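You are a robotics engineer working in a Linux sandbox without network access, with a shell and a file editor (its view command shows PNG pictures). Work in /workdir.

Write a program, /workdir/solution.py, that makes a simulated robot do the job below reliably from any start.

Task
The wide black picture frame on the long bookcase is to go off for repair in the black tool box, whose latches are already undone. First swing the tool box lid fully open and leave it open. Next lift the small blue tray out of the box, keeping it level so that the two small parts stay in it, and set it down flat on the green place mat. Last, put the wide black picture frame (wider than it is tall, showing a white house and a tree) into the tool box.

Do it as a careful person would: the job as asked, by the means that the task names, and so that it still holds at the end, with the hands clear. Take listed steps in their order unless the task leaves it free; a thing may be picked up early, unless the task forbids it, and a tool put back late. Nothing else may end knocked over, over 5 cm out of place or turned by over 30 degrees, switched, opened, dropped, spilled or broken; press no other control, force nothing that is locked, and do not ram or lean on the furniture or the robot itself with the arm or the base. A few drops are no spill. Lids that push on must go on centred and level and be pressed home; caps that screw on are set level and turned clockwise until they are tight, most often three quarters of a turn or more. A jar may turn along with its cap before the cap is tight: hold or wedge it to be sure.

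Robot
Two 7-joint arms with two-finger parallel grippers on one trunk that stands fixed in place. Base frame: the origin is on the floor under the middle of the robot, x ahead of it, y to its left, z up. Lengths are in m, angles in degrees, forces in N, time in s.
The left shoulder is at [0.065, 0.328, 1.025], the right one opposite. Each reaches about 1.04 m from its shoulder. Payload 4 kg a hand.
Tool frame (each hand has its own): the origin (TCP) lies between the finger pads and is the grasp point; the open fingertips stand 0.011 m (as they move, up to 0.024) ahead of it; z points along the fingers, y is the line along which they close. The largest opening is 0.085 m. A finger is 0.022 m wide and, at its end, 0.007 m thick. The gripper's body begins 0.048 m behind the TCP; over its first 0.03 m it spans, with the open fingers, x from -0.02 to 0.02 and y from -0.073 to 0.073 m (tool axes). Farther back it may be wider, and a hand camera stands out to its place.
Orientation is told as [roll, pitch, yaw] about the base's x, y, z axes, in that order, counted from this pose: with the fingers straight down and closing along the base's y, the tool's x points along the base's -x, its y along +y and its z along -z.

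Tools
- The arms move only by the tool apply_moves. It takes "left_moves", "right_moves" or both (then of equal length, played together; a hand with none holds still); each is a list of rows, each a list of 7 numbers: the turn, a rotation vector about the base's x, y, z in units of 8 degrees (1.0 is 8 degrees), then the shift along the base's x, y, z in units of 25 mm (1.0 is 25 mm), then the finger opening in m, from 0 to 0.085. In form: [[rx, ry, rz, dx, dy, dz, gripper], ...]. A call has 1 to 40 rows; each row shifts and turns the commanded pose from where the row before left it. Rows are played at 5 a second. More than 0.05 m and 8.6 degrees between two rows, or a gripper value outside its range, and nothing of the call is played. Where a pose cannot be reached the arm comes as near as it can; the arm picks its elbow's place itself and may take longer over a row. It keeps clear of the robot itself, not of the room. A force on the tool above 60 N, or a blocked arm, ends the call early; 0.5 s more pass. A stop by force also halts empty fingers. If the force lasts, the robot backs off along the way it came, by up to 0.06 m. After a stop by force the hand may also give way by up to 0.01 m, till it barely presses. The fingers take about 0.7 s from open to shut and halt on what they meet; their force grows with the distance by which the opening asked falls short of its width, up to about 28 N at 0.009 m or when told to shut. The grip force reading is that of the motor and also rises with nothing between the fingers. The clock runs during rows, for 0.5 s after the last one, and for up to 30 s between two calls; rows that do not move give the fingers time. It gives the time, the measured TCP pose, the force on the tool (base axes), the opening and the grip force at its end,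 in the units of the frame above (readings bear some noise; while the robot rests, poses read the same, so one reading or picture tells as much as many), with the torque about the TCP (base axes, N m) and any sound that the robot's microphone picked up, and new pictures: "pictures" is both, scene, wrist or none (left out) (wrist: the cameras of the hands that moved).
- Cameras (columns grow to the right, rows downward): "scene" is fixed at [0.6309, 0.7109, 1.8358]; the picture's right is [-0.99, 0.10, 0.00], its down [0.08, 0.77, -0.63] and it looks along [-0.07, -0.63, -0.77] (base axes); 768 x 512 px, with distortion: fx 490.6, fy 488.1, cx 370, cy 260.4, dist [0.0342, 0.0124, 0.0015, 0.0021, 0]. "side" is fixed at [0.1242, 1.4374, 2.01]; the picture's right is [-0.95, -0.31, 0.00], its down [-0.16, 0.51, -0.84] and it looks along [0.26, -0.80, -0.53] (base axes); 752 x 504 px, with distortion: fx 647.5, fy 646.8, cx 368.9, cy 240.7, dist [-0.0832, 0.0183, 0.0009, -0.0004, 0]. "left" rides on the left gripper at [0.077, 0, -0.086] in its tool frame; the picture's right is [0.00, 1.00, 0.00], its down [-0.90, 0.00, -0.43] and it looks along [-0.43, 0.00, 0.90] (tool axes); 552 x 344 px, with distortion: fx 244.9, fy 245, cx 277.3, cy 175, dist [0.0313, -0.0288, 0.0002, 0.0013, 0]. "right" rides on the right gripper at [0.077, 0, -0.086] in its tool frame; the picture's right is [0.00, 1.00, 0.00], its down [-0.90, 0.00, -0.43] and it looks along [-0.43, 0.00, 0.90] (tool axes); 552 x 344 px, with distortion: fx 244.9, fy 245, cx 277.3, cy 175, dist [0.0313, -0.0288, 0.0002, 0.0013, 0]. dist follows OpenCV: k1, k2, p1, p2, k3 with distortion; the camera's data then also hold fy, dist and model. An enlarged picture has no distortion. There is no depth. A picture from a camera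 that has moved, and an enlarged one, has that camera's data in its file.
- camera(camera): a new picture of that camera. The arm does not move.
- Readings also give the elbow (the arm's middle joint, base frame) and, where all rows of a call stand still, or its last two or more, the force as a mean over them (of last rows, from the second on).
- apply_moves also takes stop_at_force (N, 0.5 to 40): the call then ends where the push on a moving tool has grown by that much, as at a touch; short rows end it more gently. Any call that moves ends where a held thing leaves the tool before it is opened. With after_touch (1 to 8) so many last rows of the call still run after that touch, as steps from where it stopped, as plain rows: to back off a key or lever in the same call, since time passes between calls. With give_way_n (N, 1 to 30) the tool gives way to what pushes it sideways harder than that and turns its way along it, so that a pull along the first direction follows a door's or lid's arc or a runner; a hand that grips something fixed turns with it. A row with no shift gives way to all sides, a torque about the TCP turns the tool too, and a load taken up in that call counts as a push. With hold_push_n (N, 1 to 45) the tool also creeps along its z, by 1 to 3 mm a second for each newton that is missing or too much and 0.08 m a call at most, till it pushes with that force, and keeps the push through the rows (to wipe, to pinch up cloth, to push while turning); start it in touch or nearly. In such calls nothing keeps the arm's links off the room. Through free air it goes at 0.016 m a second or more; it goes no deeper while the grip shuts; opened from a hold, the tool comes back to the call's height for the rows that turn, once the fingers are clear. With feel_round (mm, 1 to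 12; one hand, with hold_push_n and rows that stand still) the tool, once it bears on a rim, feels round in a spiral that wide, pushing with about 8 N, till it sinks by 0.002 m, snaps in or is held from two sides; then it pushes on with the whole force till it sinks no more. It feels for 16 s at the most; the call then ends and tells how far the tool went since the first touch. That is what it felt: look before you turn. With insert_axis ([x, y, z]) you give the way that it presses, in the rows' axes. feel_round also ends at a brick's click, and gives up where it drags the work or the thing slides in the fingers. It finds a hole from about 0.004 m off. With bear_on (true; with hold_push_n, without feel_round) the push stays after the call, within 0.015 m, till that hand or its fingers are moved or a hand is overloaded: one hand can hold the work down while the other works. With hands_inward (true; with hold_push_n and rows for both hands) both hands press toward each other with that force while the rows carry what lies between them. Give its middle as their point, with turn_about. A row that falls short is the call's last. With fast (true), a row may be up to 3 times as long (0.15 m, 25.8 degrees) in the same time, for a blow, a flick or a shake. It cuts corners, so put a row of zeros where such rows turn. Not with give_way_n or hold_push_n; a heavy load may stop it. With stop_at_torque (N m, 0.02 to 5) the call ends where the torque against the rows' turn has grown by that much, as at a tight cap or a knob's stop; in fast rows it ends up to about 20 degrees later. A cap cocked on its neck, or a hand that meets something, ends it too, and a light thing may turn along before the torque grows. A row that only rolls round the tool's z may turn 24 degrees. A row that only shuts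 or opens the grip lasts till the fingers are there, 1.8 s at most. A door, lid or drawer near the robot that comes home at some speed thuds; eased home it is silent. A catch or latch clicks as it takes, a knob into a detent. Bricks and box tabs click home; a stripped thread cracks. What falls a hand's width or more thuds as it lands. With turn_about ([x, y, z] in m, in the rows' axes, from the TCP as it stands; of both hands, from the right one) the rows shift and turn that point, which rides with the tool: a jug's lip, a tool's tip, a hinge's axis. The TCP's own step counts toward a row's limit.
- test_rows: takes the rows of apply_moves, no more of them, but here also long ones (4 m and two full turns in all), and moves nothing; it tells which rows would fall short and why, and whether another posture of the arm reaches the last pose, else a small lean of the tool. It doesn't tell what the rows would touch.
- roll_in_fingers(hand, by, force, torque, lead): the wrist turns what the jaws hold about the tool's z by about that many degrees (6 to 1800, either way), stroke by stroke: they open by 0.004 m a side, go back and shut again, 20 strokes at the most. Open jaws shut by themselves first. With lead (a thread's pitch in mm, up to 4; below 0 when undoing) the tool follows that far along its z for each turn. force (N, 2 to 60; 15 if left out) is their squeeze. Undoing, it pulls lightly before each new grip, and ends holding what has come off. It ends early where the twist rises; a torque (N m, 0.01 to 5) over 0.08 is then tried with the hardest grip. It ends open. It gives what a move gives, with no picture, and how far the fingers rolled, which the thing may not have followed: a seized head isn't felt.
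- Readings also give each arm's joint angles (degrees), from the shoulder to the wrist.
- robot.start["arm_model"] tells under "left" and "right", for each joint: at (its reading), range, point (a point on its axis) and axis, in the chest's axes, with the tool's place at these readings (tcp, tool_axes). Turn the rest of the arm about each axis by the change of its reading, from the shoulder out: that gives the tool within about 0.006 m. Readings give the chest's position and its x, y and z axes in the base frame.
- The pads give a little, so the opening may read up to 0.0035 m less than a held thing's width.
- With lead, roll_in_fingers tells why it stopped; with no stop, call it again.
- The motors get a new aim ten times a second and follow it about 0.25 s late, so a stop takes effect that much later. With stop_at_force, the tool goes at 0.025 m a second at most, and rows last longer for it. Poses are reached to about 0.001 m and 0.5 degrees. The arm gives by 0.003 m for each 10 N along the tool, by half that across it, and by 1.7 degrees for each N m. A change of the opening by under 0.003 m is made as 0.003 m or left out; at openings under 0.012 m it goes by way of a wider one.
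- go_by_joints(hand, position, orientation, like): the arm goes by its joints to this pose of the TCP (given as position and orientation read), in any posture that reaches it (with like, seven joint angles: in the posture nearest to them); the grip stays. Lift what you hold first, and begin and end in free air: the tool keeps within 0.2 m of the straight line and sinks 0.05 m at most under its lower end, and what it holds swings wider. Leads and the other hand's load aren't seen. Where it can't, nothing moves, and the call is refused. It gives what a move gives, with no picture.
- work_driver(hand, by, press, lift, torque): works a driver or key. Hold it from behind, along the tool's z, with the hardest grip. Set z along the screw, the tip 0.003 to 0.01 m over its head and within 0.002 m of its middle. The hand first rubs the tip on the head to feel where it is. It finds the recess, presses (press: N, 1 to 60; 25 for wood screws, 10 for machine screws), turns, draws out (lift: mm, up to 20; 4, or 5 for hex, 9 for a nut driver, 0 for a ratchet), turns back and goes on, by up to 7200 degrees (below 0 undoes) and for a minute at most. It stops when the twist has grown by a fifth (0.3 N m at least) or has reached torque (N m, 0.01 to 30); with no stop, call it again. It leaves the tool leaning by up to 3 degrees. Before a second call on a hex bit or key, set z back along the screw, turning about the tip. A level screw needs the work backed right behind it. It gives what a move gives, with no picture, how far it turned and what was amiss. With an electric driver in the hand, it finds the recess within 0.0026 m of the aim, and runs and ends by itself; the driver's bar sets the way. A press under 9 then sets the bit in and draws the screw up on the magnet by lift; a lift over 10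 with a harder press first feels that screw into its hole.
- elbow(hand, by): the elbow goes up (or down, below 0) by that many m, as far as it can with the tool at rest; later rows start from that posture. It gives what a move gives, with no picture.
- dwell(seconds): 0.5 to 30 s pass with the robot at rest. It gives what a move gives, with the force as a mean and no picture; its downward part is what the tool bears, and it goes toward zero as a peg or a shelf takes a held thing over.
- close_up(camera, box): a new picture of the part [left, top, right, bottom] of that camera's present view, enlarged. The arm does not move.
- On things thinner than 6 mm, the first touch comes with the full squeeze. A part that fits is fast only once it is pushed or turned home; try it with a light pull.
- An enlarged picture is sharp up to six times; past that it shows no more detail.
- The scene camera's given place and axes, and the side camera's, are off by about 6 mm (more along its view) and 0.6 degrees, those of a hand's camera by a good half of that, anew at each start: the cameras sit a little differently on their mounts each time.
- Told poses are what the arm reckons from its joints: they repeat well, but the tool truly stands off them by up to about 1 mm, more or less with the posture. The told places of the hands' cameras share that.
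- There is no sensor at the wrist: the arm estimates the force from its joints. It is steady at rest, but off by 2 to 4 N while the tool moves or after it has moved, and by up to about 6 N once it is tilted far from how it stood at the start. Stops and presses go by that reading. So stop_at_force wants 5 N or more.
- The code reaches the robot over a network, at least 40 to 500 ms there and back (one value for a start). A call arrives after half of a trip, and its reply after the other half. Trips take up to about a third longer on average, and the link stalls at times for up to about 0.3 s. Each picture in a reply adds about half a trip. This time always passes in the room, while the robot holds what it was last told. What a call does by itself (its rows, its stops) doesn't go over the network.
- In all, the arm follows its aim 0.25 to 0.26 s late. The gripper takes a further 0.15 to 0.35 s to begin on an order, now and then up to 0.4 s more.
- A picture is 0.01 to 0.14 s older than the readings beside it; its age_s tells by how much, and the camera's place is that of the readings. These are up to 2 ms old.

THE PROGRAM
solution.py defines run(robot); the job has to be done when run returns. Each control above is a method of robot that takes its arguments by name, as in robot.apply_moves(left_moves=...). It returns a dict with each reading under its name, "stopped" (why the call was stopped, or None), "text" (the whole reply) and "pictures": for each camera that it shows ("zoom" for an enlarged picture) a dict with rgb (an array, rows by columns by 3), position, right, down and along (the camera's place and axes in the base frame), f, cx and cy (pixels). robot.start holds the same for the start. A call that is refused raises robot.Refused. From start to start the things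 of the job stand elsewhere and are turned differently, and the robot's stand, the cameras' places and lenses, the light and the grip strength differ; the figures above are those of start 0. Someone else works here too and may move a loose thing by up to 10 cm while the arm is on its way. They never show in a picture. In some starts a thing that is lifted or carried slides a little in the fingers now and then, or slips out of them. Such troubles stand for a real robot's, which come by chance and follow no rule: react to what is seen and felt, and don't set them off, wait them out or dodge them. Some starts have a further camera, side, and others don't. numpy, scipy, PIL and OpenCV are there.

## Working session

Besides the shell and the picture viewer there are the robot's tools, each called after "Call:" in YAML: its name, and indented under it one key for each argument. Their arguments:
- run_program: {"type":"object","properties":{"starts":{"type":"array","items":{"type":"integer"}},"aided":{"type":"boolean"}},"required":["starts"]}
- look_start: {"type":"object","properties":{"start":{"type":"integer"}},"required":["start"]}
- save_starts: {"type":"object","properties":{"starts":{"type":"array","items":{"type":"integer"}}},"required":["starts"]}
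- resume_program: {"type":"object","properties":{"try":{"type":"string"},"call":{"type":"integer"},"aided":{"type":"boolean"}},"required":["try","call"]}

Start 0 reads:
time: 0.0
left_position: [0.3741, 0.3349, 1.1295]
left_orientation: [-0.1, -0.1, 0.0]
left_contact_force: [0.0, 0.0, 0.0]
left_wrist_torque: [0.0, 0.0, 0.0]
left_opening: 0.0852
left_gripper_force: 0.1
left_joint angles: [110.5, -34.9, 65.4, 92.8, 32.0, 101.3, 137.4]
left_elbow: [0.1509, 0.5479, 1.3729]
right_position: [0.3734, -0.3351, 1.1298]
right_orientation: [-0.2, -0.1, 0.2]
right_contact_force: [0.0, 0.0, 0.0]
right_wrist_torque: [0.0, 0.0, 0.0]
right_opening: 0.0852
right_gripper_force: 0.0
right_joint angles: [-70.5, 25.0, -101.8, 89.8, 24.8, 95.1, 150.0]
right_elbow: [0.1048, -0.4969, 1.409]
chest position: [-0.0001, -0.0001, 1.0248]
chest axes: [[1.0, 0.0, 0.0], [0.0, 1.0, 0.0], [0.0, 0.0, 1.0]]
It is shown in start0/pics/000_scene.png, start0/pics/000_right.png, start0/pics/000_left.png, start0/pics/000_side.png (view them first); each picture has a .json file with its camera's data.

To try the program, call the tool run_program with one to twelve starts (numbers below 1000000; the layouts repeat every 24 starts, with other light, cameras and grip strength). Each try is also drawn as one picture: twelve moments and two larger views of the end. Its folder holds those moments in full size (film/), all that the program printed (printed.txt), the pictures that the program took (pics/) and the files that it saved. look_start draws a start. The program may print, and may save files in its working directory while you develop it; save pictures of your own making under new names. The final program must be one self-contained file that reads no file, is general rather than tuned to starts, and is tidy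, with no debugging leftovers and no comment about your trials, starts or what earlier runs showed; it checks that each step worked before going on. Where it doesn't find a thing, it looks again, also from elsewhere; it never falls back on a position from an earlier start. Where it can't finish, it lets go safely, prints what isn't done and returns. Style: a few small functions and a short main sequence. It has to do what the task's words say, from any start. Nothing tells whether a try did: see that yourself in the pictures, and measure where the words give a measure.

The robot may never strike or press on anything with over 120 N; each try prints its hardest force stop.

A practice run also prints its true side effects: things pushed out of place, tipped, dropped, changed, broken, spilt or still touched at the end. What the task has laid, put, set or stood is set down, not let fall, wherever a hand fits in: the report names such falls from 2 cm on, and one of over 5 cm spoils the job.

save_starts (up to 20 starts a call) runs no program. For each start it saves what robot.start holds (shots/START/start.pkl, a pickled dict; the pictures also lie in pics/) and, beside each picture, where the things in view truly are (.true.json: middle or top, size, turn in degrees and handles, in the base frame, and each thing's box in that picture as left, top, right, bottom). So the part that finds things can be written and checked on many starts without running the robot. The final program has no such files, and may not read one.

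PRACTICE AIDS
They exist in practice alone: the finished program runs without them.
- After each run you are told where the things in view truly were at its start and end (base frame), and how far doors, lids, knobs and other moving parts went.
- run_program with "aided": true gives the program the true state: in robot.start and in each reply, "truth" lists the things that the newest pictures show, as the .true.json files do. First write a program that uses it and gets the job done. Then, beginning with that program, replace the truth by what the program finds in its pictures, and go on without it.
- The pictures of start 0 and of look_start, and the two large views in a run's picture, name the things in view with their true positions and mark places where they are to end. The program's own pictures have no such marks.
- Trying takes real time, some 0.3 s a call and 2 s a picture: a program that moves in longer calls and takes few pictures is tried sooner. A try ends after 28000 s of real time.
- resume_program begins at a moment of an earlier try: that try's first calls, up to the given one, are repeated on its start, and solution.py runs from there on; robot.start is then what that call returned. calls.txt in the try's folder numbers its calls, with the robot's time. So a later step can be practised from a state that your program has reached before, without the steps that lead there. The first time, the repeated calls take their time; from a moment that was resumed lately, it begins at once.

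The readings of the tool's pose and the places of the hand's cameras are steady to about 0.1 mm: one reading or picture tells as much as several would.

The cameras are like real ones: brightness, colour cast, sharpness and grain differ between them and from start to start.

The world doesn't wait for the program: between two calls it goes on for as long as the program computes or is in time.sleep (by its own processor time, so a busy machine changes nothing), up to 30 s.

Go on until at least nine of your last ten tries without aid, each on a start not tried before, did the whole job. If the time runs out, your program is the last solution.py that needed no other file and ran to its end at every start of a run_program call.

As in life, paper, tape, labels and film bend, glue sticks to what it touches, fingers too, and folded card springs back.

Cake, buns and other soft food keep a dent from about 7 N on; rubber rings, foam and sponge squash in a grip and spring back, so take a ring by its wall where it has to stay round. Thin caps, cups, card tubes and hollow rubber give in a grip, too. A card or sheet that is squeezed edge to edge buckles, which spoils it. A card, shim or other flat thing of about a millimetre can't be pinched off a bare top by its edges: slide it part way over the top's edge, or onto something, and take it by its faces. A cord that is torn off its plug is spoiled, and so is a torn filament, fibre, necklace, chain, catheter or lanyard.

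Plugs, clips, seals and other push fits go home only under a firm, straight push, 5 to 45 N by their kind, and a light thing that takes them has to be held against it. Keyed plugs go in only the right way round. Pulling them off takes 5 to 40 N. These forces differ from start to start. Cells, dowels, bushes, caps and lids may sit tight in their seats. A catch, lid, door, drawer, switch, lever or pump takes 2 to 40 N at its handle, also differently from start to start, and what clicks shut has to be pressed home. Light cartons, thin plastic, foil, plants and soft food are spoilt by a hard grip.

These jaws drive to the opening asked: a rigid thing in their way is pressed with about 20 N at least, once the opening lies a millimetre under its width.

```bash
cd /workdir; ls -laR . | head -50; cat start0/pics/*.json; nproc; free -g; python3 -c "import cv2, scipy, numpy; print(cv2.__version__, scipy.__version__, numpy.__version__)"
```

```text
.:
total 16
drwxr-xr-x  4 agent agent 4096 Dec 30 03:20 .
drwxr-xr-x 22 root  root  4096 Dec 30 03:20 ..
drwxr-xr-x  2 agent agent 4096 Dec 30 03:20 pics
drwxr-xr-x  3 agent agent 4096 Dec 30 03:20 start0

./pics:
total 8
drwxr-xr-x 2 agent agent 4096 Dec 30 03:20 .
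drwxr-xr-x 4 agent agent 4096 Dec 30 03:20 ..

./start0:
total 12
drwxr-xr-x 3 agent agent 4096 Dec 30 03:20 .
drwxr-xr-x 4 agent agent 4096 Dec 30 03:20 ..
drwxr-xr-x 2 agent agent 4096 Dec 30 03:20 pics

./start0/pics:
total 1500
drwxr-xr-x 2 agent agent   4096 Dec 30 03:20 .
drwxr-xr-x 3 agent agent   4096 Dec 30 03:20 ..
-rw-r--r-- 1 agent agent    273 Jan  1  1970 000_left.json
-rw-r--r-- 1 agent agent 285874 Jan  1  1970 000_left.png
-rw-r--r-- 1 agent agent    276 Jan  1  1970 000_right.json
-rw-r--r-- 1 agent agent 297874 Jan  1  1970 000_right.png
-rw-r--r-- 1 agent agent    275 Jan  1  1970 000_scene.json
-rw-r--r-- 1 agent agent 456383 Jan  1  1970 000_scene.png
-rw-r--r-- 1 agent agent    275 Jan  1  1970 000_side.json
-rw-r--r-- 1 agent agent 463960 Jan  1  1970 000_side.png
{"position": [0.2982, 0.3343, 1.2157], "right": [0.0006, 1.0, -0.0022], "down": [0.9017, 0.0004, 0.4323], "along": [0.4323, -0.0022, -0.9017], "f": 244.9, "cx": 277.3, "cy": 175.0, "fy": 245.0, "dist": [0.0313, -0.0288, 0.0002, 0.0013, 0], "model": "radial", "age_s": 0.09}{"position": [0.2974, -0.3353, 1.2162], "right": [-0.0028, 1.0, -0.0031], "down": [0.9016, 0.0039, 0.4326], "along": [0.4326, -0.0015, -0.9016], "f": 244.9, "cx": 277.3, "cy": 175.0, "fy": 245.0, "dist": [0.0313, -0.0288, 0.0002, 0.0013, 0], "model": "radial", "age_s": 0.083}{"position": [0.6309, 0.7109, 1.8358], "right": [-0.9946, 0.1038, 0.0], "down": [0.0802, 0.7686, -0.6347], "along": [-0.0659, -0.6313, -0.7728], "f": 490.6, "cx": 370.0, "cy": 260.4, "fy": 488.1, "dist": [0.0342, 0.0124, 0.0015, 0.0021, 0], "model": "radial", "age_s": 0.082}{"position": [0.1242, 1.4374, 2.01], "right": [-0.9514, -0.3081, 0.0], "down": [-0.1648, 0.5089, -0.8449], "along": [0.2603, -0.8038, -0.5349], "f": 647.5, "cx": 368.9, "cy": 240.7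, "fy": 646.8, "dist": [-0.0832, 0.0183, 0.0009, -0.0004, 0], "model": "radial", "age_s": 0.08}2
               total        used        free      shared  buff/cache   available
Mem:               3           0           3           0           0           3
Swap:              0           0           0
4.12.0 1.16.1 2.3.5
```

View /workdir/start0/pics/000_scene.png

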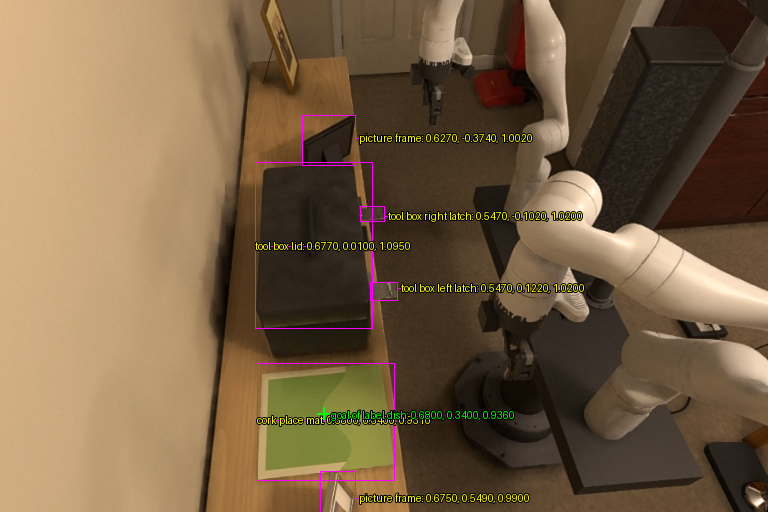

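View /workdir/start0/pics/000_side.png

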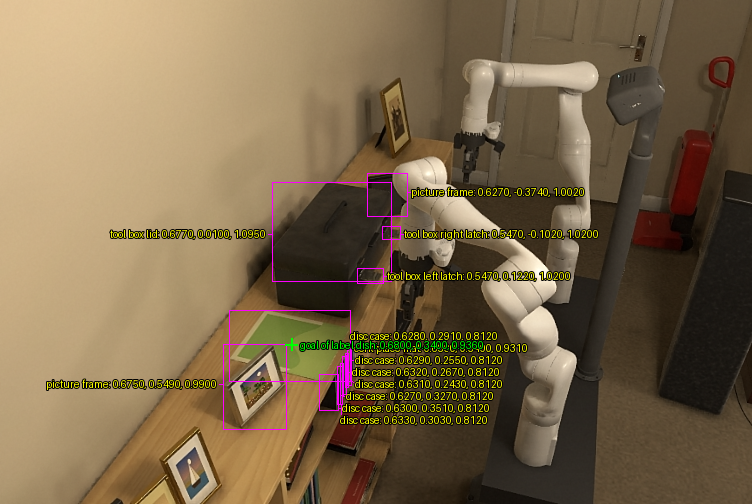

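View /workdir/start0/pics/000_left.png

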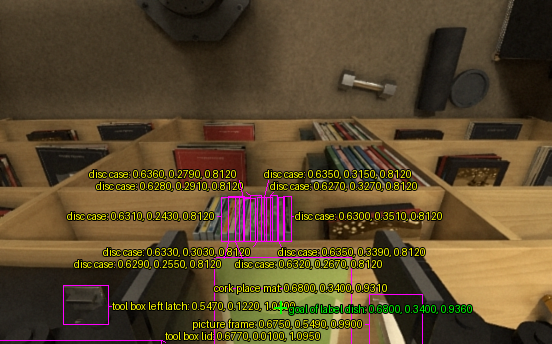

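View /workdir/start0/pics/000_right.png

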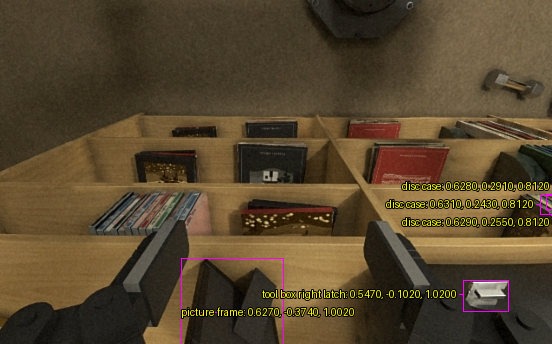

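Call:
save_starts:
  starts: [0,1,2,3,4,5,6,7,8,9,10,11,12,13,14,15,16,17,18,19]

```text
shots/0: start.pkl, pics/000_scene.true.json, pics/000_right.true.json, pics/000_left.true.json, pics/000_side.true.json
shots/1: start.pkl, pics/000_scene.true.json, pics/000_right.true.json, pics/000_left.true.json, pics/000_side.true.json
shots/2: start.pkl, pics/000_scene.true.json, pics/000_right.true.json, pics/000_left.true.json, pics/000_side.true.json
shots/3: start.pkl, pics/000_scene.true.json, pics/000_right.true.json, pics/000_left.true.json, pics/000_side.true.json
shots/4: start.pkl, pics/000_scene.true.json, pics/000_right.true.json, pics/000_left.true.json, pics/000_side.true.json
shots/5: start.pkl, pics/000_scene.true.json, pics/000_right.true.json, pics/000_left.true.json, pics/000_side.true.json
shots/6: start.pkl, pics/000_scene.true.json, pics/000_right.true.json, pics/000_left.true.json, pics/000_side.true.json
shots/7: start.pkl, pics/000_scene.true.json, pics/000_right.true.json, pics/000_left.true.json, pics/000_side.true.json
shots/8: start.pkl, pics/000_scene.true.json, pics/000_right.true.json, pics/000_left.true.json, pics/000_side.true.json
shots/9: start.pkl, pics/000_scene.true.json, pics/000_right.true.json, pics/000_left.true.json, pics/000_side.true.json
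shots/10: start.pkl, pics/000_scene.true.json, pics/000_right.true.json, pics/000_left.true.json, pics/000_side.true.json
shots/11: start.pkl, pics/000_scene.true.json, pics/000_right.true.json, pics/000_left.true.json, pics/000_side.true.json
shots/12: start.pkl, pics/000_scene.true.json, pics/000_right.true.json, pics/000_left.true.json, pics/000_side.true.json
shots/13: start.pkl, pics/000_scene.true.json, pics/000_right.true.json, pics/000_left.true.json, pics/000_side.true.json
shots/14: start.pkl, pics/000_scene.true.json, pics/000_right.true.json, pics/000_left.true.json, pics/000_side.true.json
shots/15: start.pkl, pics/000_scene.true.json, pics/000_right.true.json, pics/000_left.true.json, pics/000_side.true.json
shots/16: start.pkl, pics/000_scene.true.json, pics/000_right.true.json, pics/000_left.true.json, pics/000_side.true.json
shots/17: start.pkl, pics/000_scene.true.json, pics/000_right.true.json, pics/000_left.true.json, pics/000_side.true.json
shots/18: start.pkl, pics/000_scene.true.json, pics/000_right.true.json, pics/000_left.true.json, pics/000_side.true.json
shots/19: start.pkl, pics/000_scene.true.json, pics/000_right.true.json, pics/000_left.true.json, pics/000_side.true.json
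```

Call:
save_starts:
  starts: [20,21,22,23,24,25,26,27,28,29,30,31,32,33,34,35,36,37,38,39]

```text
shots/20: start.pkl, pics/000_scene.true.json, pics/000_right.true.json, pics/000_left.true.json, pics/000_side.true.json
shots/21: start.pkl, pics/000_scene.true.json, pics/000_right.true.json, pics/000_left.true.json, pics/000_side.true.json
shots/22: start.pkl, pics/000_scene.true.json, pics/000_right.true.json, pics/000_left.true.json, pics/000_side.true.json
shots/23: start.pkl, pics/000_scene.true.json, pics/000_right.true.json, pics/000_left.true.json, pics/000_side.true.json
shots/24: start.pkl, pics/000_scene.true.json, pics/000_right.true.json, pics/000_left.true.json, pics/000_side.true.json
shots/25: start.pkl, pics/000_scene.true.json, pics/000_right.true.json, pics/000_left.true.json, pics/000_side.true.json
shots/26: start.pkl, pics/000_scene.true.json, pics/000_right.true.json, pics/000_left.true.json, pics/000_side.true.json
shots/27: start.pkl, pics/000_scene.true.json, pics/000_right.true.json, pics/000_left.true.json, pics/000_side.true.json
shots/28: start.pkl, pics/000_scene.true.json, pics/000_right.true.json, pics/000_left.true.json, pics/000_side.true.json
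shots/29: start.pkl, pics/000_scene.true.json, pics/000_right.true.json, pics/000_left.true.json, pics/000_side.true.json
shots/30: start.pkl, pics/000_scene.true.json, pics/000_right.true.json, pics/000_left.true.json, pics/000_side.true.json
shots/31: start.pkl, pics/000_scene.true.json, pics/000_right.true.json, pics/000_left.true.json, pics/000_side.true.json
shots/32: start.pkl, pics/000_scene.true.json, pics/000_right.true.json, pics/000_left.true.json, pics/000_side.true.json
shots/33: start.pkl, pics/000_scene.true.json, pics/000_right.true.json, pics/000_left.true.json, pics/000_side.true.json
shots/34: start.pkl, pics/000_scene.true.json, pics/000_right.true.json, pics/000_left.true.json, pics/000_side.true.json
shots/35: start.pkl, pics/000_scene.true.json, pics/000_right.true.json, pics/000_left.true.json, pics/000_side.true.json
shots/36: start.pkl, pics/000_scene.true.json, pics/000_right.true.json, pics/000_left.true.json, pics/000_side.true.json
shots/37: start.pkl, pics/000_scene.true.json, pics/000_right.true.json, pics/000_left.true.json, pics/000_side.true.json
shots/38: start.pkl, pics/000_scene.true.json, pics/000_right.true.json, pics/000_left.true.json, pics/000_side.true.json
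shots/39: start.pkl, pics/000_scene.true.json, pics/000_right.true.json, pics/000_left.true.json, pics/000_side.true.json
```

```bash
cd /workdir; ls -R shots/0; cat shots/0/pics/000_scene.true.json; echo; python3 -c "
import pickle
s=pickle.load(open('shots/0/start.pkl','rb'))
for k,v in s.items():
    if k=='pictures':
        for c,p in v.items(): print(c,{a:(b if a!='rgb' else b.shape) for a,b in p.items()})
    else: print(k,':',v)
"
```

```text
shots/0:
pics
start.pkl

shots/0/pics:
000_left.json
000_left.png
000_left.true.json
000_right.json
000_right.png
000_right.true.json
000_scene.json
000_scene.png
000_scene.true.json
000_side.json
000_side.png
000_side.true.json
{"time_s": 0.0, "things": [{"name": "tool box lid", "centre": [0.677, 0.01, 1.095], "handles": [[0.568, 0.01, 1.06]], "moves": "turns", "axis": [0.0, 1.0, 0.0], "pivot": [0.786, 0.01, 1.053], "now": -0.0, "shut_open": [0.0, 100.0], "box": [255, 162, 372, 328]}, {"name": "cork place mat", "centre": [0.68, 0.34, 0.931], "size": [0.2, 0.24, 0.003], "yaw": -90.0, "tilt": 0, "foot_top_z": [0.93, 0.933], "box": [257, 363, 394, 480]}, {"name": "picture frame", "centre": [0.627, -0.374, 1.002], "size": [0.172, 0.063, 0.144], "yaw": 37.0, "tilt": 0, "foot_top_z": [0.93, 1.074], "box": [302, 115, 355, 165]}, {"name": "tool box left latch", "centre": [0.547, 0.122, 1.02], "handles": [[0.52, 0.122, 1.019]], "moves": "turns", "axis": [0.0, -1.0, 0.0], "pivot": [0.569, 0.122, 1.025], "now": 90.0, "shut_open": [0.0, 90.0], "box": [370, 282, 397, 300]}, {"name": "tool box right latch", "centre": [0.547, -0.102, 1.02], "handles": [[0.52, -0.102, 1.019]], "moves": "turns", "axis": [0.0, -1.0, 0.0], "pivot": [0.569, -0.102, 1.025], "now": 90.0, "shut_open": [0.0, 90.0], "box": [360, 206, 384, 221]}, {"name": "picture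 frame", "centre": [0.675, 0.549, 0.99], "size": [0.151, 0.052, 0.119], "yaw": -104.0, "tilt": 0, "foot_top_z": [0.93, 1.049], "box": [320, 471, 355, 524]}, {"name": "disc case", "centre": [0.627, 0.327, 0.812], "size": [0.01, 0.142, 0.125], "yaw": -90.0, "tilt": 0, "foot_top_z": [0.75, 0.875]}, {"name": "disc case", "centre": [0.63, 0.351, 0.812], "size": [0.01, 0.142, 0.125], "yaw": -90.0, "tilt": 0, "foot_top_z": [0.75, 0.875]}, {"name": "disc case", "centre": [0.628, 0.291, 0.812], "size": [0.01, 0.142, 0.125], "yaw": -90.0, "tilt": 0, "foot_top_z": [0.75, 0.875]}, {"name": "disc case", "centre": [0.635, 0.339, 0.812], "size": [0.01, 0.142, 0.125], "yaw": -90.0, "tilt": 0, "foot_top_z": [0.75, 0.875]}, {"name": "disc case", "centre": [0.633, 0.303, 0.812], "size": [0.01, 0.142, 0.125], "yaw": -90.0, "tilt": 0, "foot_top_z": [0.75, 0.875]}, {"name": "disc case", "centre": [0.635, 0.315, 0.812], "size": [0.01, 0.142, 0.125], "yaw": -90.0, "tilt": 0, "foot_top_z": [0.75, 0.875]}, {"name": "disc case", "centre": [0.632, 0.267, 0.812], "size": [0.01, 0.142, 0.125], "yaw": -90.0, "tilt": 0, "foot_top_z": [0.75, 0.875]}, {"name": "disc case", "centre": [0.636, 0.279, 0.812], "size": [0.01, 0.142, 0.125], "yaw": -90.0, "tilt": 0, "foot_top_z": [0.75, 0.875]}, {"name": "disc case", "centre": [0.629, 0.255, 0.812], "size": [0.01, 0.142, 0.125], "yaw": -90.0, "tilt": 0, "foot_top_z": [0.75, 0.875]}, {"name": "disc case", "centre": [0.631, 0.243, 0.812], "size": [0.01, 0.142, 0.125], "yaw": -90.0, "tilt": 0, "foot_top_z": [0.75, 0.875]}]}
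stopped : None
text : time: 0.0
left_position: [0.3741, 0.3349, 1.1295]
left_orientation: [-0.1, -0.1, 0.0]
left_contact_force: [0.0, 0.0, 0.0]
left_wrist_torque: [0.0, 0.0, 0.0]
left_opening: 0.0852
left_gripper_force: 0.1
left_joint angles: [110.5, -34.9, 65.4, 92.8, 32.0, 101.3, 137.4]
left_elbow: [0.1509, 0.5479, 1.3729]
right_position: [0.3734, -0.3351, 1.1298]
right_orientation: [-0.2, -0.1, 0.2]
right_contact_force: [0.0, 0.0, 0.0]
right_wrist_torque: [0.0, 0.0, 0.0]
right_opening: 0.0852
right_gripper_force: 0.0
right_joint angles: [-70.5, 25.0, -101.8, 89.8, 24.8, 95.1, 150.0]
right_elbow: [0.1048, -0.4969, 1.409]
chest position: [-0.0001, -0.0001, 1.0248]
chest axes: [[1.0, 0.0, 0.0], [0.0, 1.0, 0.0], [0.0, 0.0, 1.0]]
time : 0.0
left_position : [0.3741, 0.3349, 1.1295]
left_orientation : [-0.1, -0.1, 0.0]
left_contact_force : [0.0, 0.0, 0.0]
left_wrist_torque : [0.0, 0.0, 0.0]
left_opening : 0.0852
left_gripper_force : 0.1
left_joint angles : [110.5, -34.9, 65.4, 92.8, 32.0, 101.3, 137.4]
left_elbow : [0.1509, 0.5479, 1.3729]
right_position : [0.3734, -0.3351, 1.1298]
right_orientation : [-0.2, -0.1, 0.2]
right_contact_force : [0.0, 0.0, 0.0]
right_wrist_torque : [0.0, 0.0, 0.0]
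right_opening : 0.0852
right_gripper_force : 0.0
right_joint angles : [-70.5, 25.0, -101.8, 89.8, 24.8, 95.1, 150.0]
right_elbow : [0.1048, -0.4969, 1.409]
chest position : [-0.0001, -0.0001, 1.0248]
chest axes : [[1.0, 0.0, 0.0], [0.0, 1.0, 0.0], [0.0, 0.0, 1.0]]
scene {'position': array([0.6309, 0.7109, 1.8358]), 'right': array([-0.9946,  0.1038,  0.    ]), 'down': array([ 0.0802,  0.7686, -0.6347]), 'along': array([-0.0659, -0.6313, -0.7728]), 'f': 490.6, 'cx': 370.0, 'cy': 260.4, 'fy': 488.1, 'dist': array([0.0342, 0.0124, 0.0015, 0.0021, 0.    ]), 'model': 'radial', 'age_s': 0.082, 'rgb': (512, 768, 3)}
right {'position': array([ 0.2974, -0.3353,  1.2162]), 'right': array([-0.0028,  1.    , -0.0031]), 'down': array([0.9016, 0.0039, 0.4326]), 'along': array([ 0.4326, -0.0015, -0.9016]), 'f': 244.9, 'cx': 277.3, 'cy': 175.0, 'fy': 245.0, 'dist': array([ 0.0313, -0.0288,  0.0002,  0.0013,  0.    ]), 'model': 'radial', 'age_s': 0.083, 'rgb': (344, 552, 3)}
left {'position': array([0.2982, 0.3343, 1.2157]), 'right': array([ 6.0e-04,  1.0e+00, -2.2e-03]), 'down': array([9.017e-01, 4.000e-04, 4.323e-01]), 'along': array([ 0.4323, -0.0022, -0.9017]), 'f': 244.9, 'cx': 277.3, 'cy': 175.0, 'fy': 245.0, 'dist': array([ 0.0313, -0.0288,  0.0002,  0.0013,  0.    ]), 'model': 'radial', 'age_s': 0.09, 'rgb': (344, 552, 3)}
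side {'position': array([0.1242, 1.4374, 2.01  ]), 'right': array([-0.9514, -0.3081,  0.    ]), 'down': array([-0.1648,  0.5089, -0.8449]), 'along': array([ 0.2603, -0.8038, -0.5349]), 'f': 647.5, 'cx': 368.9, 'cy': 240.7, 'fy': 646.8, 'dist': array([-0.0832,  0.0183,  0.0009, -0.0004,  0.    ]), 'model': 'radial', 'age_s': 0.08, 'rgb': (504, 752, 3)}
arm_model : {'left': {'at': [110.51, -34.94, 65.38, 92.76, 32.04, 101.31, 137.38], 'range': [[-175.0, 175.0], [-126.0, 126.0], [-175.0, 175.0], [2.0, 145.0], [-175.0, 175.0], [-117.0, 117.0], [-175.0, 175.0]], 'point': [[0.06, 0.33, -0.1284], [0.065, 0.3281, 0.0], [0.1132, 0.4387, 0.1725], [0.1513, 0.5481, 0.3482], [0.2975, 0.4063, 0.393], [0.3738, 0.3359, 0.4141], [0.3739, 0.3353, 0.2466]], 'axis': [[0.0, 0.0, -1.0], [0.9366, -0.3504, 0.0], [0.2007, 0.5364, 0.8197], [0.6513, 0.552, -0.5207], [0.7213, -0.6635, 0.1989], [0.6771, 0.7359, -0.0008], [0.0016, -0.0026, -1.0]], 'slides': [False, False, False, False, False, False, False], 'tcp': [0.3741, 0.3349, 0.1046], 'tool_axes': [[-1.0, 0.0, -0.0016], [0.0, 1.0, -0.0026], [0.0016, -0.0026, -1.0]]}, 'right': {'at': [-70.45, 25.0, -101.77, 89.83, 24.76, 95.12, 150.04], 'range': [[-175.0, 175.0], [-126.0, 126.0], [-175.0, 175.0], [2.0, 145.0], [-175.0, 175.0], [-117.0, 117.0], [-175.0, 175.0]], 'point': [[0.06, -0.33, -0.1284], [0.0549, -0.3318, 0.0], [0.0787, -0.4177, 0.1907], [0.1053, -0.4966, 0.384], [0.2817, -0.3874, 0.4051], [0.3728, -0.3342, 0.4145], [0.373, -0.3346, 0.2471]], 'axis': [[0.0, 0.0, 1.0], [0.9424, 0.3346, 0.0], [-0.1414, 0.3983, -0.9063], [-0.489, 0.7679, 0.4138], [-0.8611, -0.5005, -0.0889], [-0.5022, 0.8647, -0.0038], [-0.0016, 0.0035, 1.0]], 'slides': [False, False, False, False, False, False, False], 'tcp': [0.3732, -0.3351, 0.105], 'tool_axes': [[-1.0, -0.0032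, -0.0016], [-0.0032, 1.0, -0.0035], [0.0016, -0.0035, -1.0]]}}
```

```bash
cd /workdir; mkdir -p tmp; cat > tmp/mont.py <<'E'
import pickle, numpy as np, cv2
def L(i): return pickle.load(open(f'/workdir/shots/{i}/start.pkl','rb'))
for k in range(4):
    ims=[]
    for i in range(k*6,k*6+6):
        s=L(i); im=s['pictures']['scene']['rgb'].copy()
        im=cv2.resize(im,(768,512))
        cv2.putText(im,str(i),(10,30),0,1,(255,0,0),2)
        ims.append(im)
    m=np.vstack([np.hstack(ims[j*2:j*2+2]) for j in range(3)])
    cv2.imwrite(f'/workdir/tmp/m{k}.png',m[...,::-1])
for i in range(40):
    s=L(i); print(i,list(s['pictures']),s['pictures']['scene']['position'],s['pictures']['scene']['along'],s['pictures']['scene']['rgb'].shape,s['pictures']['scene']['f'],s['left_position'],s['right_position'], s['pictures']['left']['f'], s['pictures']['left']['rgb'].shape)
E
python3 tmp/mont.py
```

```text
0 ['scene', 'right', 'left', 'side'] [0.6309 0.7109 1.8358] [-0.0659 -0.6313 -0.7728] (512, 768, 3) 490.6 [0.3741, 0.3349, 1.1295] [0.3734, -0.3351, 1.1298] 244.9 (344, 552, 3)
1 ['scene', 'right', 'left', 'side'] [0.0802 0.8517 2.0619] [ 0.3661 -0.586  -0.7229] (512, 768, 3) 691.0 [0.3739, 0.3356, 1.129] [0.3737, -0.3358, 1.1291] 244.9 (344, 552, 3)
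2 ['scene', 'right', 'left', 'side'] [0.2391 0.9037 2.096 ] [ 0.2339 -0.6147 -0.7533] (512, 768, 3) 691.0 [0.3738, 0.3355, 1.1291] [0.3728, -0.3351, 1.1291] 244.9 (344, 552, 3)
3 ['scene', 'right', 'left', 'side'] [0.3243 0.5784 1.9243] [ 0.1696 -0.5039 -0.847 ] (512, 768, 3) 518.9 [0.3734, 0.3357, 1.1292] [0.3734, -0.3357, 1.1291] 244.9 (344, 552, 3)
4 ['scene', 'right', 'left', 'side'] [0.6866 0.789  1.7367] [-0.1352 -0.7244 -0.6759] (512, 768, 3) 470.8 [0.3733, 0.3356, 1.1287] [0.3737, -0.3354, 1.1293] 244.9 (344, 552, 3)
5 ['scene', 'right', 'left', 'side'] [-0.1364 -0.7201  2.0209] [ 0.5621  0.5023 -0.6571] (512, 768, 3) 691.0 [0.3734, 0.3351, 1.1291] [0.3738, -0.3351, 1.13] 244.9 (344, 552, 3)
6 ['scene', 'right', 'left', 'side'] [ 0.1238 -0.6154  1.9188] [ 0.475   0.4782 -0.7387] (512, 768, 3) 662.6 [0.3731, 0.3355, 1.1292] [0.3736, -0.3354, 1.1295] 244.9 (344, 552, 3)
7 ['scene', 'right', 'left', 'side'] [0.3107 0.8173 2.2046] [ 0.1374 -0.5392 -0.8309] (512, 768, 3) 691.0 [0.3736, 0.335, 1.1294] [0.374, -0.3354, 1.1295] 244.9 (344, 552, 3)
8 ['scene', 'right', 'left', 'side'] [0.4691 1.0625 2.0093] [ 0.1211 -0.7004 -0.7035] (512, 768, 3) 675.9 [0.3733, 0.3355, 1.1293] [0.374, -0.3356, 1.1296] 244.9 (344, 552, 3)
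9 ['scene', 'right', 'left', 'side'] [0.6155 0.9863 2.1272] [-0.0694 -0.62   -0.7815] (512, 768, 3) 691.0 [0.3736, 0.3345, 1.1293] [0.3734, -0.3354, 1.1294] 244.9 (344, 552, 3)
10 ['scene', 'right', 'left', 'side'] [ 0.102  -0.4689  1.8615] [ 0.5247  0.4764 -0.7056] (512, 768, 3) 664.9 [0.374, 0.3352, 1.1293] [0.3733, -0.3349, 1.1293] 244.9 (344, 552, 3)
11 ['scene', 'right', 'left', 'side'] [0.1855 0.5296 1.9657] [ 0.3393 -0.4073 -0.848 ] (512, 768, 3) 585.9 [0.3739, 0.3352, 1.1299] [0.3733, -0.3355, 1.1296] 244.9 (344, 552, 3)
12 ['scene', 'right', 'left', 'side'] [0.3299 1.0123 2.0187] [ 0.1675 -0.6956 -0.6987] (512, 768, 3) 689.1 [0.3739, 0.335, 1.1295] [0.3738, -0.3353, 1.1293] 244.9 (344, 552, 3)
13 ['scene', 'right', 'left', 'side'] [-0.1449  0.6948  2.0787] [ 0.4914 -0.4889 -0.7208] (512, 768, 3) 691.0 [0.3738, 0.3359, 1.1292] [0.3732, -0.3353, 1.1292] 244.9 (344, 552, 3)
14 ['scene', 'right', 'left', 'side'] [0.6551 0.7016 1.8356] [-0.0928 -0.6242 -0.7758] (512, 768, 3) 491.8 [0.3738, 0.3353, 1.1293] [0.3732, -0.3356, 1.1291] 244.9 (344, 552, 3)
15 ['scene', 'right', 'left', 'side'] [0.5227 0.6494 1.9449] [-0.0104 -0.4964 -0.868 ] (512, 768, 3) 531.1 [0.374, 0.3351, 1.1298] [0.3744, -0.3351, 1.1293] 244.9 (344, 552, 3)
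16 ['scene', 'right', 'left', 'side'] [0.2887 0.9618 2.058 ] [ 0.197  -0.6577 -0.7271] (512, 768, 3) 691.0 [0.374, 0.3355, 1.1296] [0.3737, -0.3351, 1.1291] 244.9 (344, 552, 3)
17 ['scene', 'right', 'left', 'side'] [0.3121 0.7134 1.8611] [ 0.204  -0.5881 -0.7827] (512, 768, 3) 498.2 [0.3736, 0.3355, 1.1305] [0.3732, -0.335, 1.1293] 244.9 (344, 552, 3)
18 ['scene', 'right', 'left', 'side'] [0.6223 0.9133 2.1314] [-0.075  -0.6068 -0.7913] (512, 768, 3) 691.0 [0.3748, 0.3355, 1.1297] [0.3737, -0.3353, 1.1294] 244.9 (344, 552, 3)
19 ['scene', 'right', 'left', 'side'] [0.3097 0.6572 1.886 ] [ 0.247  -0.5413 -0.8037] (512, 768, 3) 512.6 [0.3736, 0.335, 1.1295] [0.374, -0.3358, 1.1299] 244.9 (344, 552, 3)
20 ['scene', 'right', 'left', 'side'] [1.1039 0.2381 2.2662] [-0.4973 -0.2726 -0.8237] (512, 768, 3) 691.0 [0.3741, 0.3348, 1.1299] [0.3739, -0.3357, 1.1295] 244.9 (344, 552, 3)
21 ['scene', 'right', 'left', 'side'] [ 0.0465 -0.7401  2.1871] [ 0.4319  0.5074 -0.7457] (512, 768, 3) 691.0 [0.3745, 0.3356, 1.1291] [0.3737, -0.3353, 1.1296] 244.9 (344, 552, 3)
22 ['scene', 'right', 'left', 'side'] [0.476  0.9281 2.1858] [ 0.0525 -0.5769 -0.8151] (512, 768, 3) 691.0 [0.3737, 0.3354, 1.1293] [0.3732, -0.3354, 1.1293] 244.9 (344, 552, 3)
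23 ['scene', 'right', 'left', 'side'] [0.0604 0.4421 1.949 ] [ 0.4761 -0.3721 -0.7968] (512, 768, 3) 637.3 [0.3738, 0.3352, 1.1289] [0.374, -0.3354, 1.1299] 244.9 (344, 552, 3)
24 ['scene', 'right', 'left', 'side'] [0.1428 0.4214 1.9527] [ 0.45   -0.3532 -0.8202] (512, 768, 3) 631.6 [0.3732, 0.335, 1.1294] [0.3738, -0.3352, 1.1295] 244.9 (344, 552, 3)
25 ['scene', 'right', 'left', 'side'] [0.4764 0.6709 1.8726] [ 0.069  -0.5903 -0.8043] (512, 768, 3) 494.2 [0.3732, 0.335, 1.1292] [0.3737, -0.3356, 1.1291] 244.9 (344, 552, 3)
26 ['scene', 'right', 'left', 'side'] [ 0.2251 -0.8315  2.1702] [ 0.3069  0.5563 -0.7722] (512, 768, 3) 691.0 [0.3738, 0.3356, 1.1292] [0.3734, -0.3357, 1.1294] 244.9 (344, 552, 3)
27 ['scene', 'right', 'left', 'side'] [-0.0957 -0.6817  2.052 ] [ 0.499   0.5075 -0.7024] (512, 768, 3) 691.0 [0.3737, 0.3351, 1.1296] [0.3738, -0.3348, 1.1296] 244.9 (344, 552, 3)
28 ['scene', 'right', 'left', 'side'] [0.3338 0.6855 1.836 ] [ 0.2185 -0.6174 -0.7557] (512, 768, 3) 494.7 [0.3739, 0.3357, 1.1295] [0.3735, -0.3352, 1.1294] 244.9 (344, 552, 3)
29 ['scene', 'right', 'left', 'side'] [0.1518 0.5286 1.8703] [ 0.4704 -0.4552 -0.756 ] (512, 768, 3) 580.4 [0.3732, 0.3346, 1.1296] [0.3737, -0.3353, 1.1294] 244.9 (344, 552, 3)
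30 ['scene', 'right', 'left', 'side'] [0.1501 0.4621 1.9799] [ 0.3872 -0.3801 -0.84  ] (512, 768, 3) 611.5 [0.3736, 0.3358, 1.1294] [0.3737, -0.3359, 1.1293] 244.9 (344, 552, 3)
31 ['scene', 'right', 'left', 'side'] [0.2294 0.4905 1.9792] [ 0.2868 -0.4102 -0.8658] (512, 768, 3) 582.4 [0.3737, 0.3356, 1.1292] [0.3735, -0.3347, 1.1291] 244.9 (344, 552, 3)
32 ['scene', 'right', 'left', 'side'] [0.3261 0.7433 1.7882] [ 0.2896 -0.6394 -0.7123] (512, 768, 3) 487.8 [0.3737, 0.3354, 1.1299] [0.3737, -0.3351, 1.1296] 244.9 (344, 552, 3)
33 ['scene', 'right', 'left', 'side'] [-0.3215  0.8489  1.8392] [ 0.6208 -0.5771 -0.5306] (512, 768, 3) 691.0 [0.3741, 0.3356, 1.1295] [0.3734, -0.3356, 1.1292] 244.9 (344, 552, 3)
34 ['scene', 'right', 'left', 'side'] [0.1884 0.5108 1.9507] [ 0.3998 -0.3895 -0.8298] (512, 768, 3) 602.9 [0.3746, 0.3356, 1.1297] [0.3738, -0.335, 1.1294] 244.9 (344, 552, 3)
35 ['scene', 'right', 'left', 'side'] [0.5607 0.6936 1.9342] [-0.0361 -0.5348 -0.8442] (512, 768, 3) 535.5 [0.3737, 0.3356, 1.1292] [0.3736, -0.3351, 1.129] 244.9 (344, 552, 3)
36 ['scene', 'right', 'left', 'side'] [ 0.1855 -0.8928  2.1195] [ 0.3683  0.6072 -0.704 ] (512, 768, 3) 691.0 [0.3742, 0.3353, 1.1297] [0.3738, -0.3349, 1.1298] 244.9 (344, 552, 3)
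37 ['scene', 'right', 'left', 'side'] [0.1905 0.7398 2.2292] [ 0.2275 -0.4871 -0.8432] (512, 768, 3) 691.0 [0.3739, 0.3357, 1.1292] [0.3739, -0.3355, 1.1292] 244.9 (344, 552, 3)
38 ['scene', 'right', 'left', 'side'] [0.1915 0.964  1.9941] [ 0.2952 -0.6681 -0.683 ] (512, 768, 3) 691.0 [0.3735, 0.3352, 1.1292] [0.3748, -0.3354, 1.1292] 244.9 (344, 552, 3)
39 ['scene', 'right', 'left', 'side'] [0.4457 0.8346 2.2423] [ 0.0396 -0.5114 -0.8584] (512, 768, 3) 691.0 [0.374, 0.3349, 1.1294] [0.3735, -0.3354, 1.1291] 244.9 (344, 552, 3)
```

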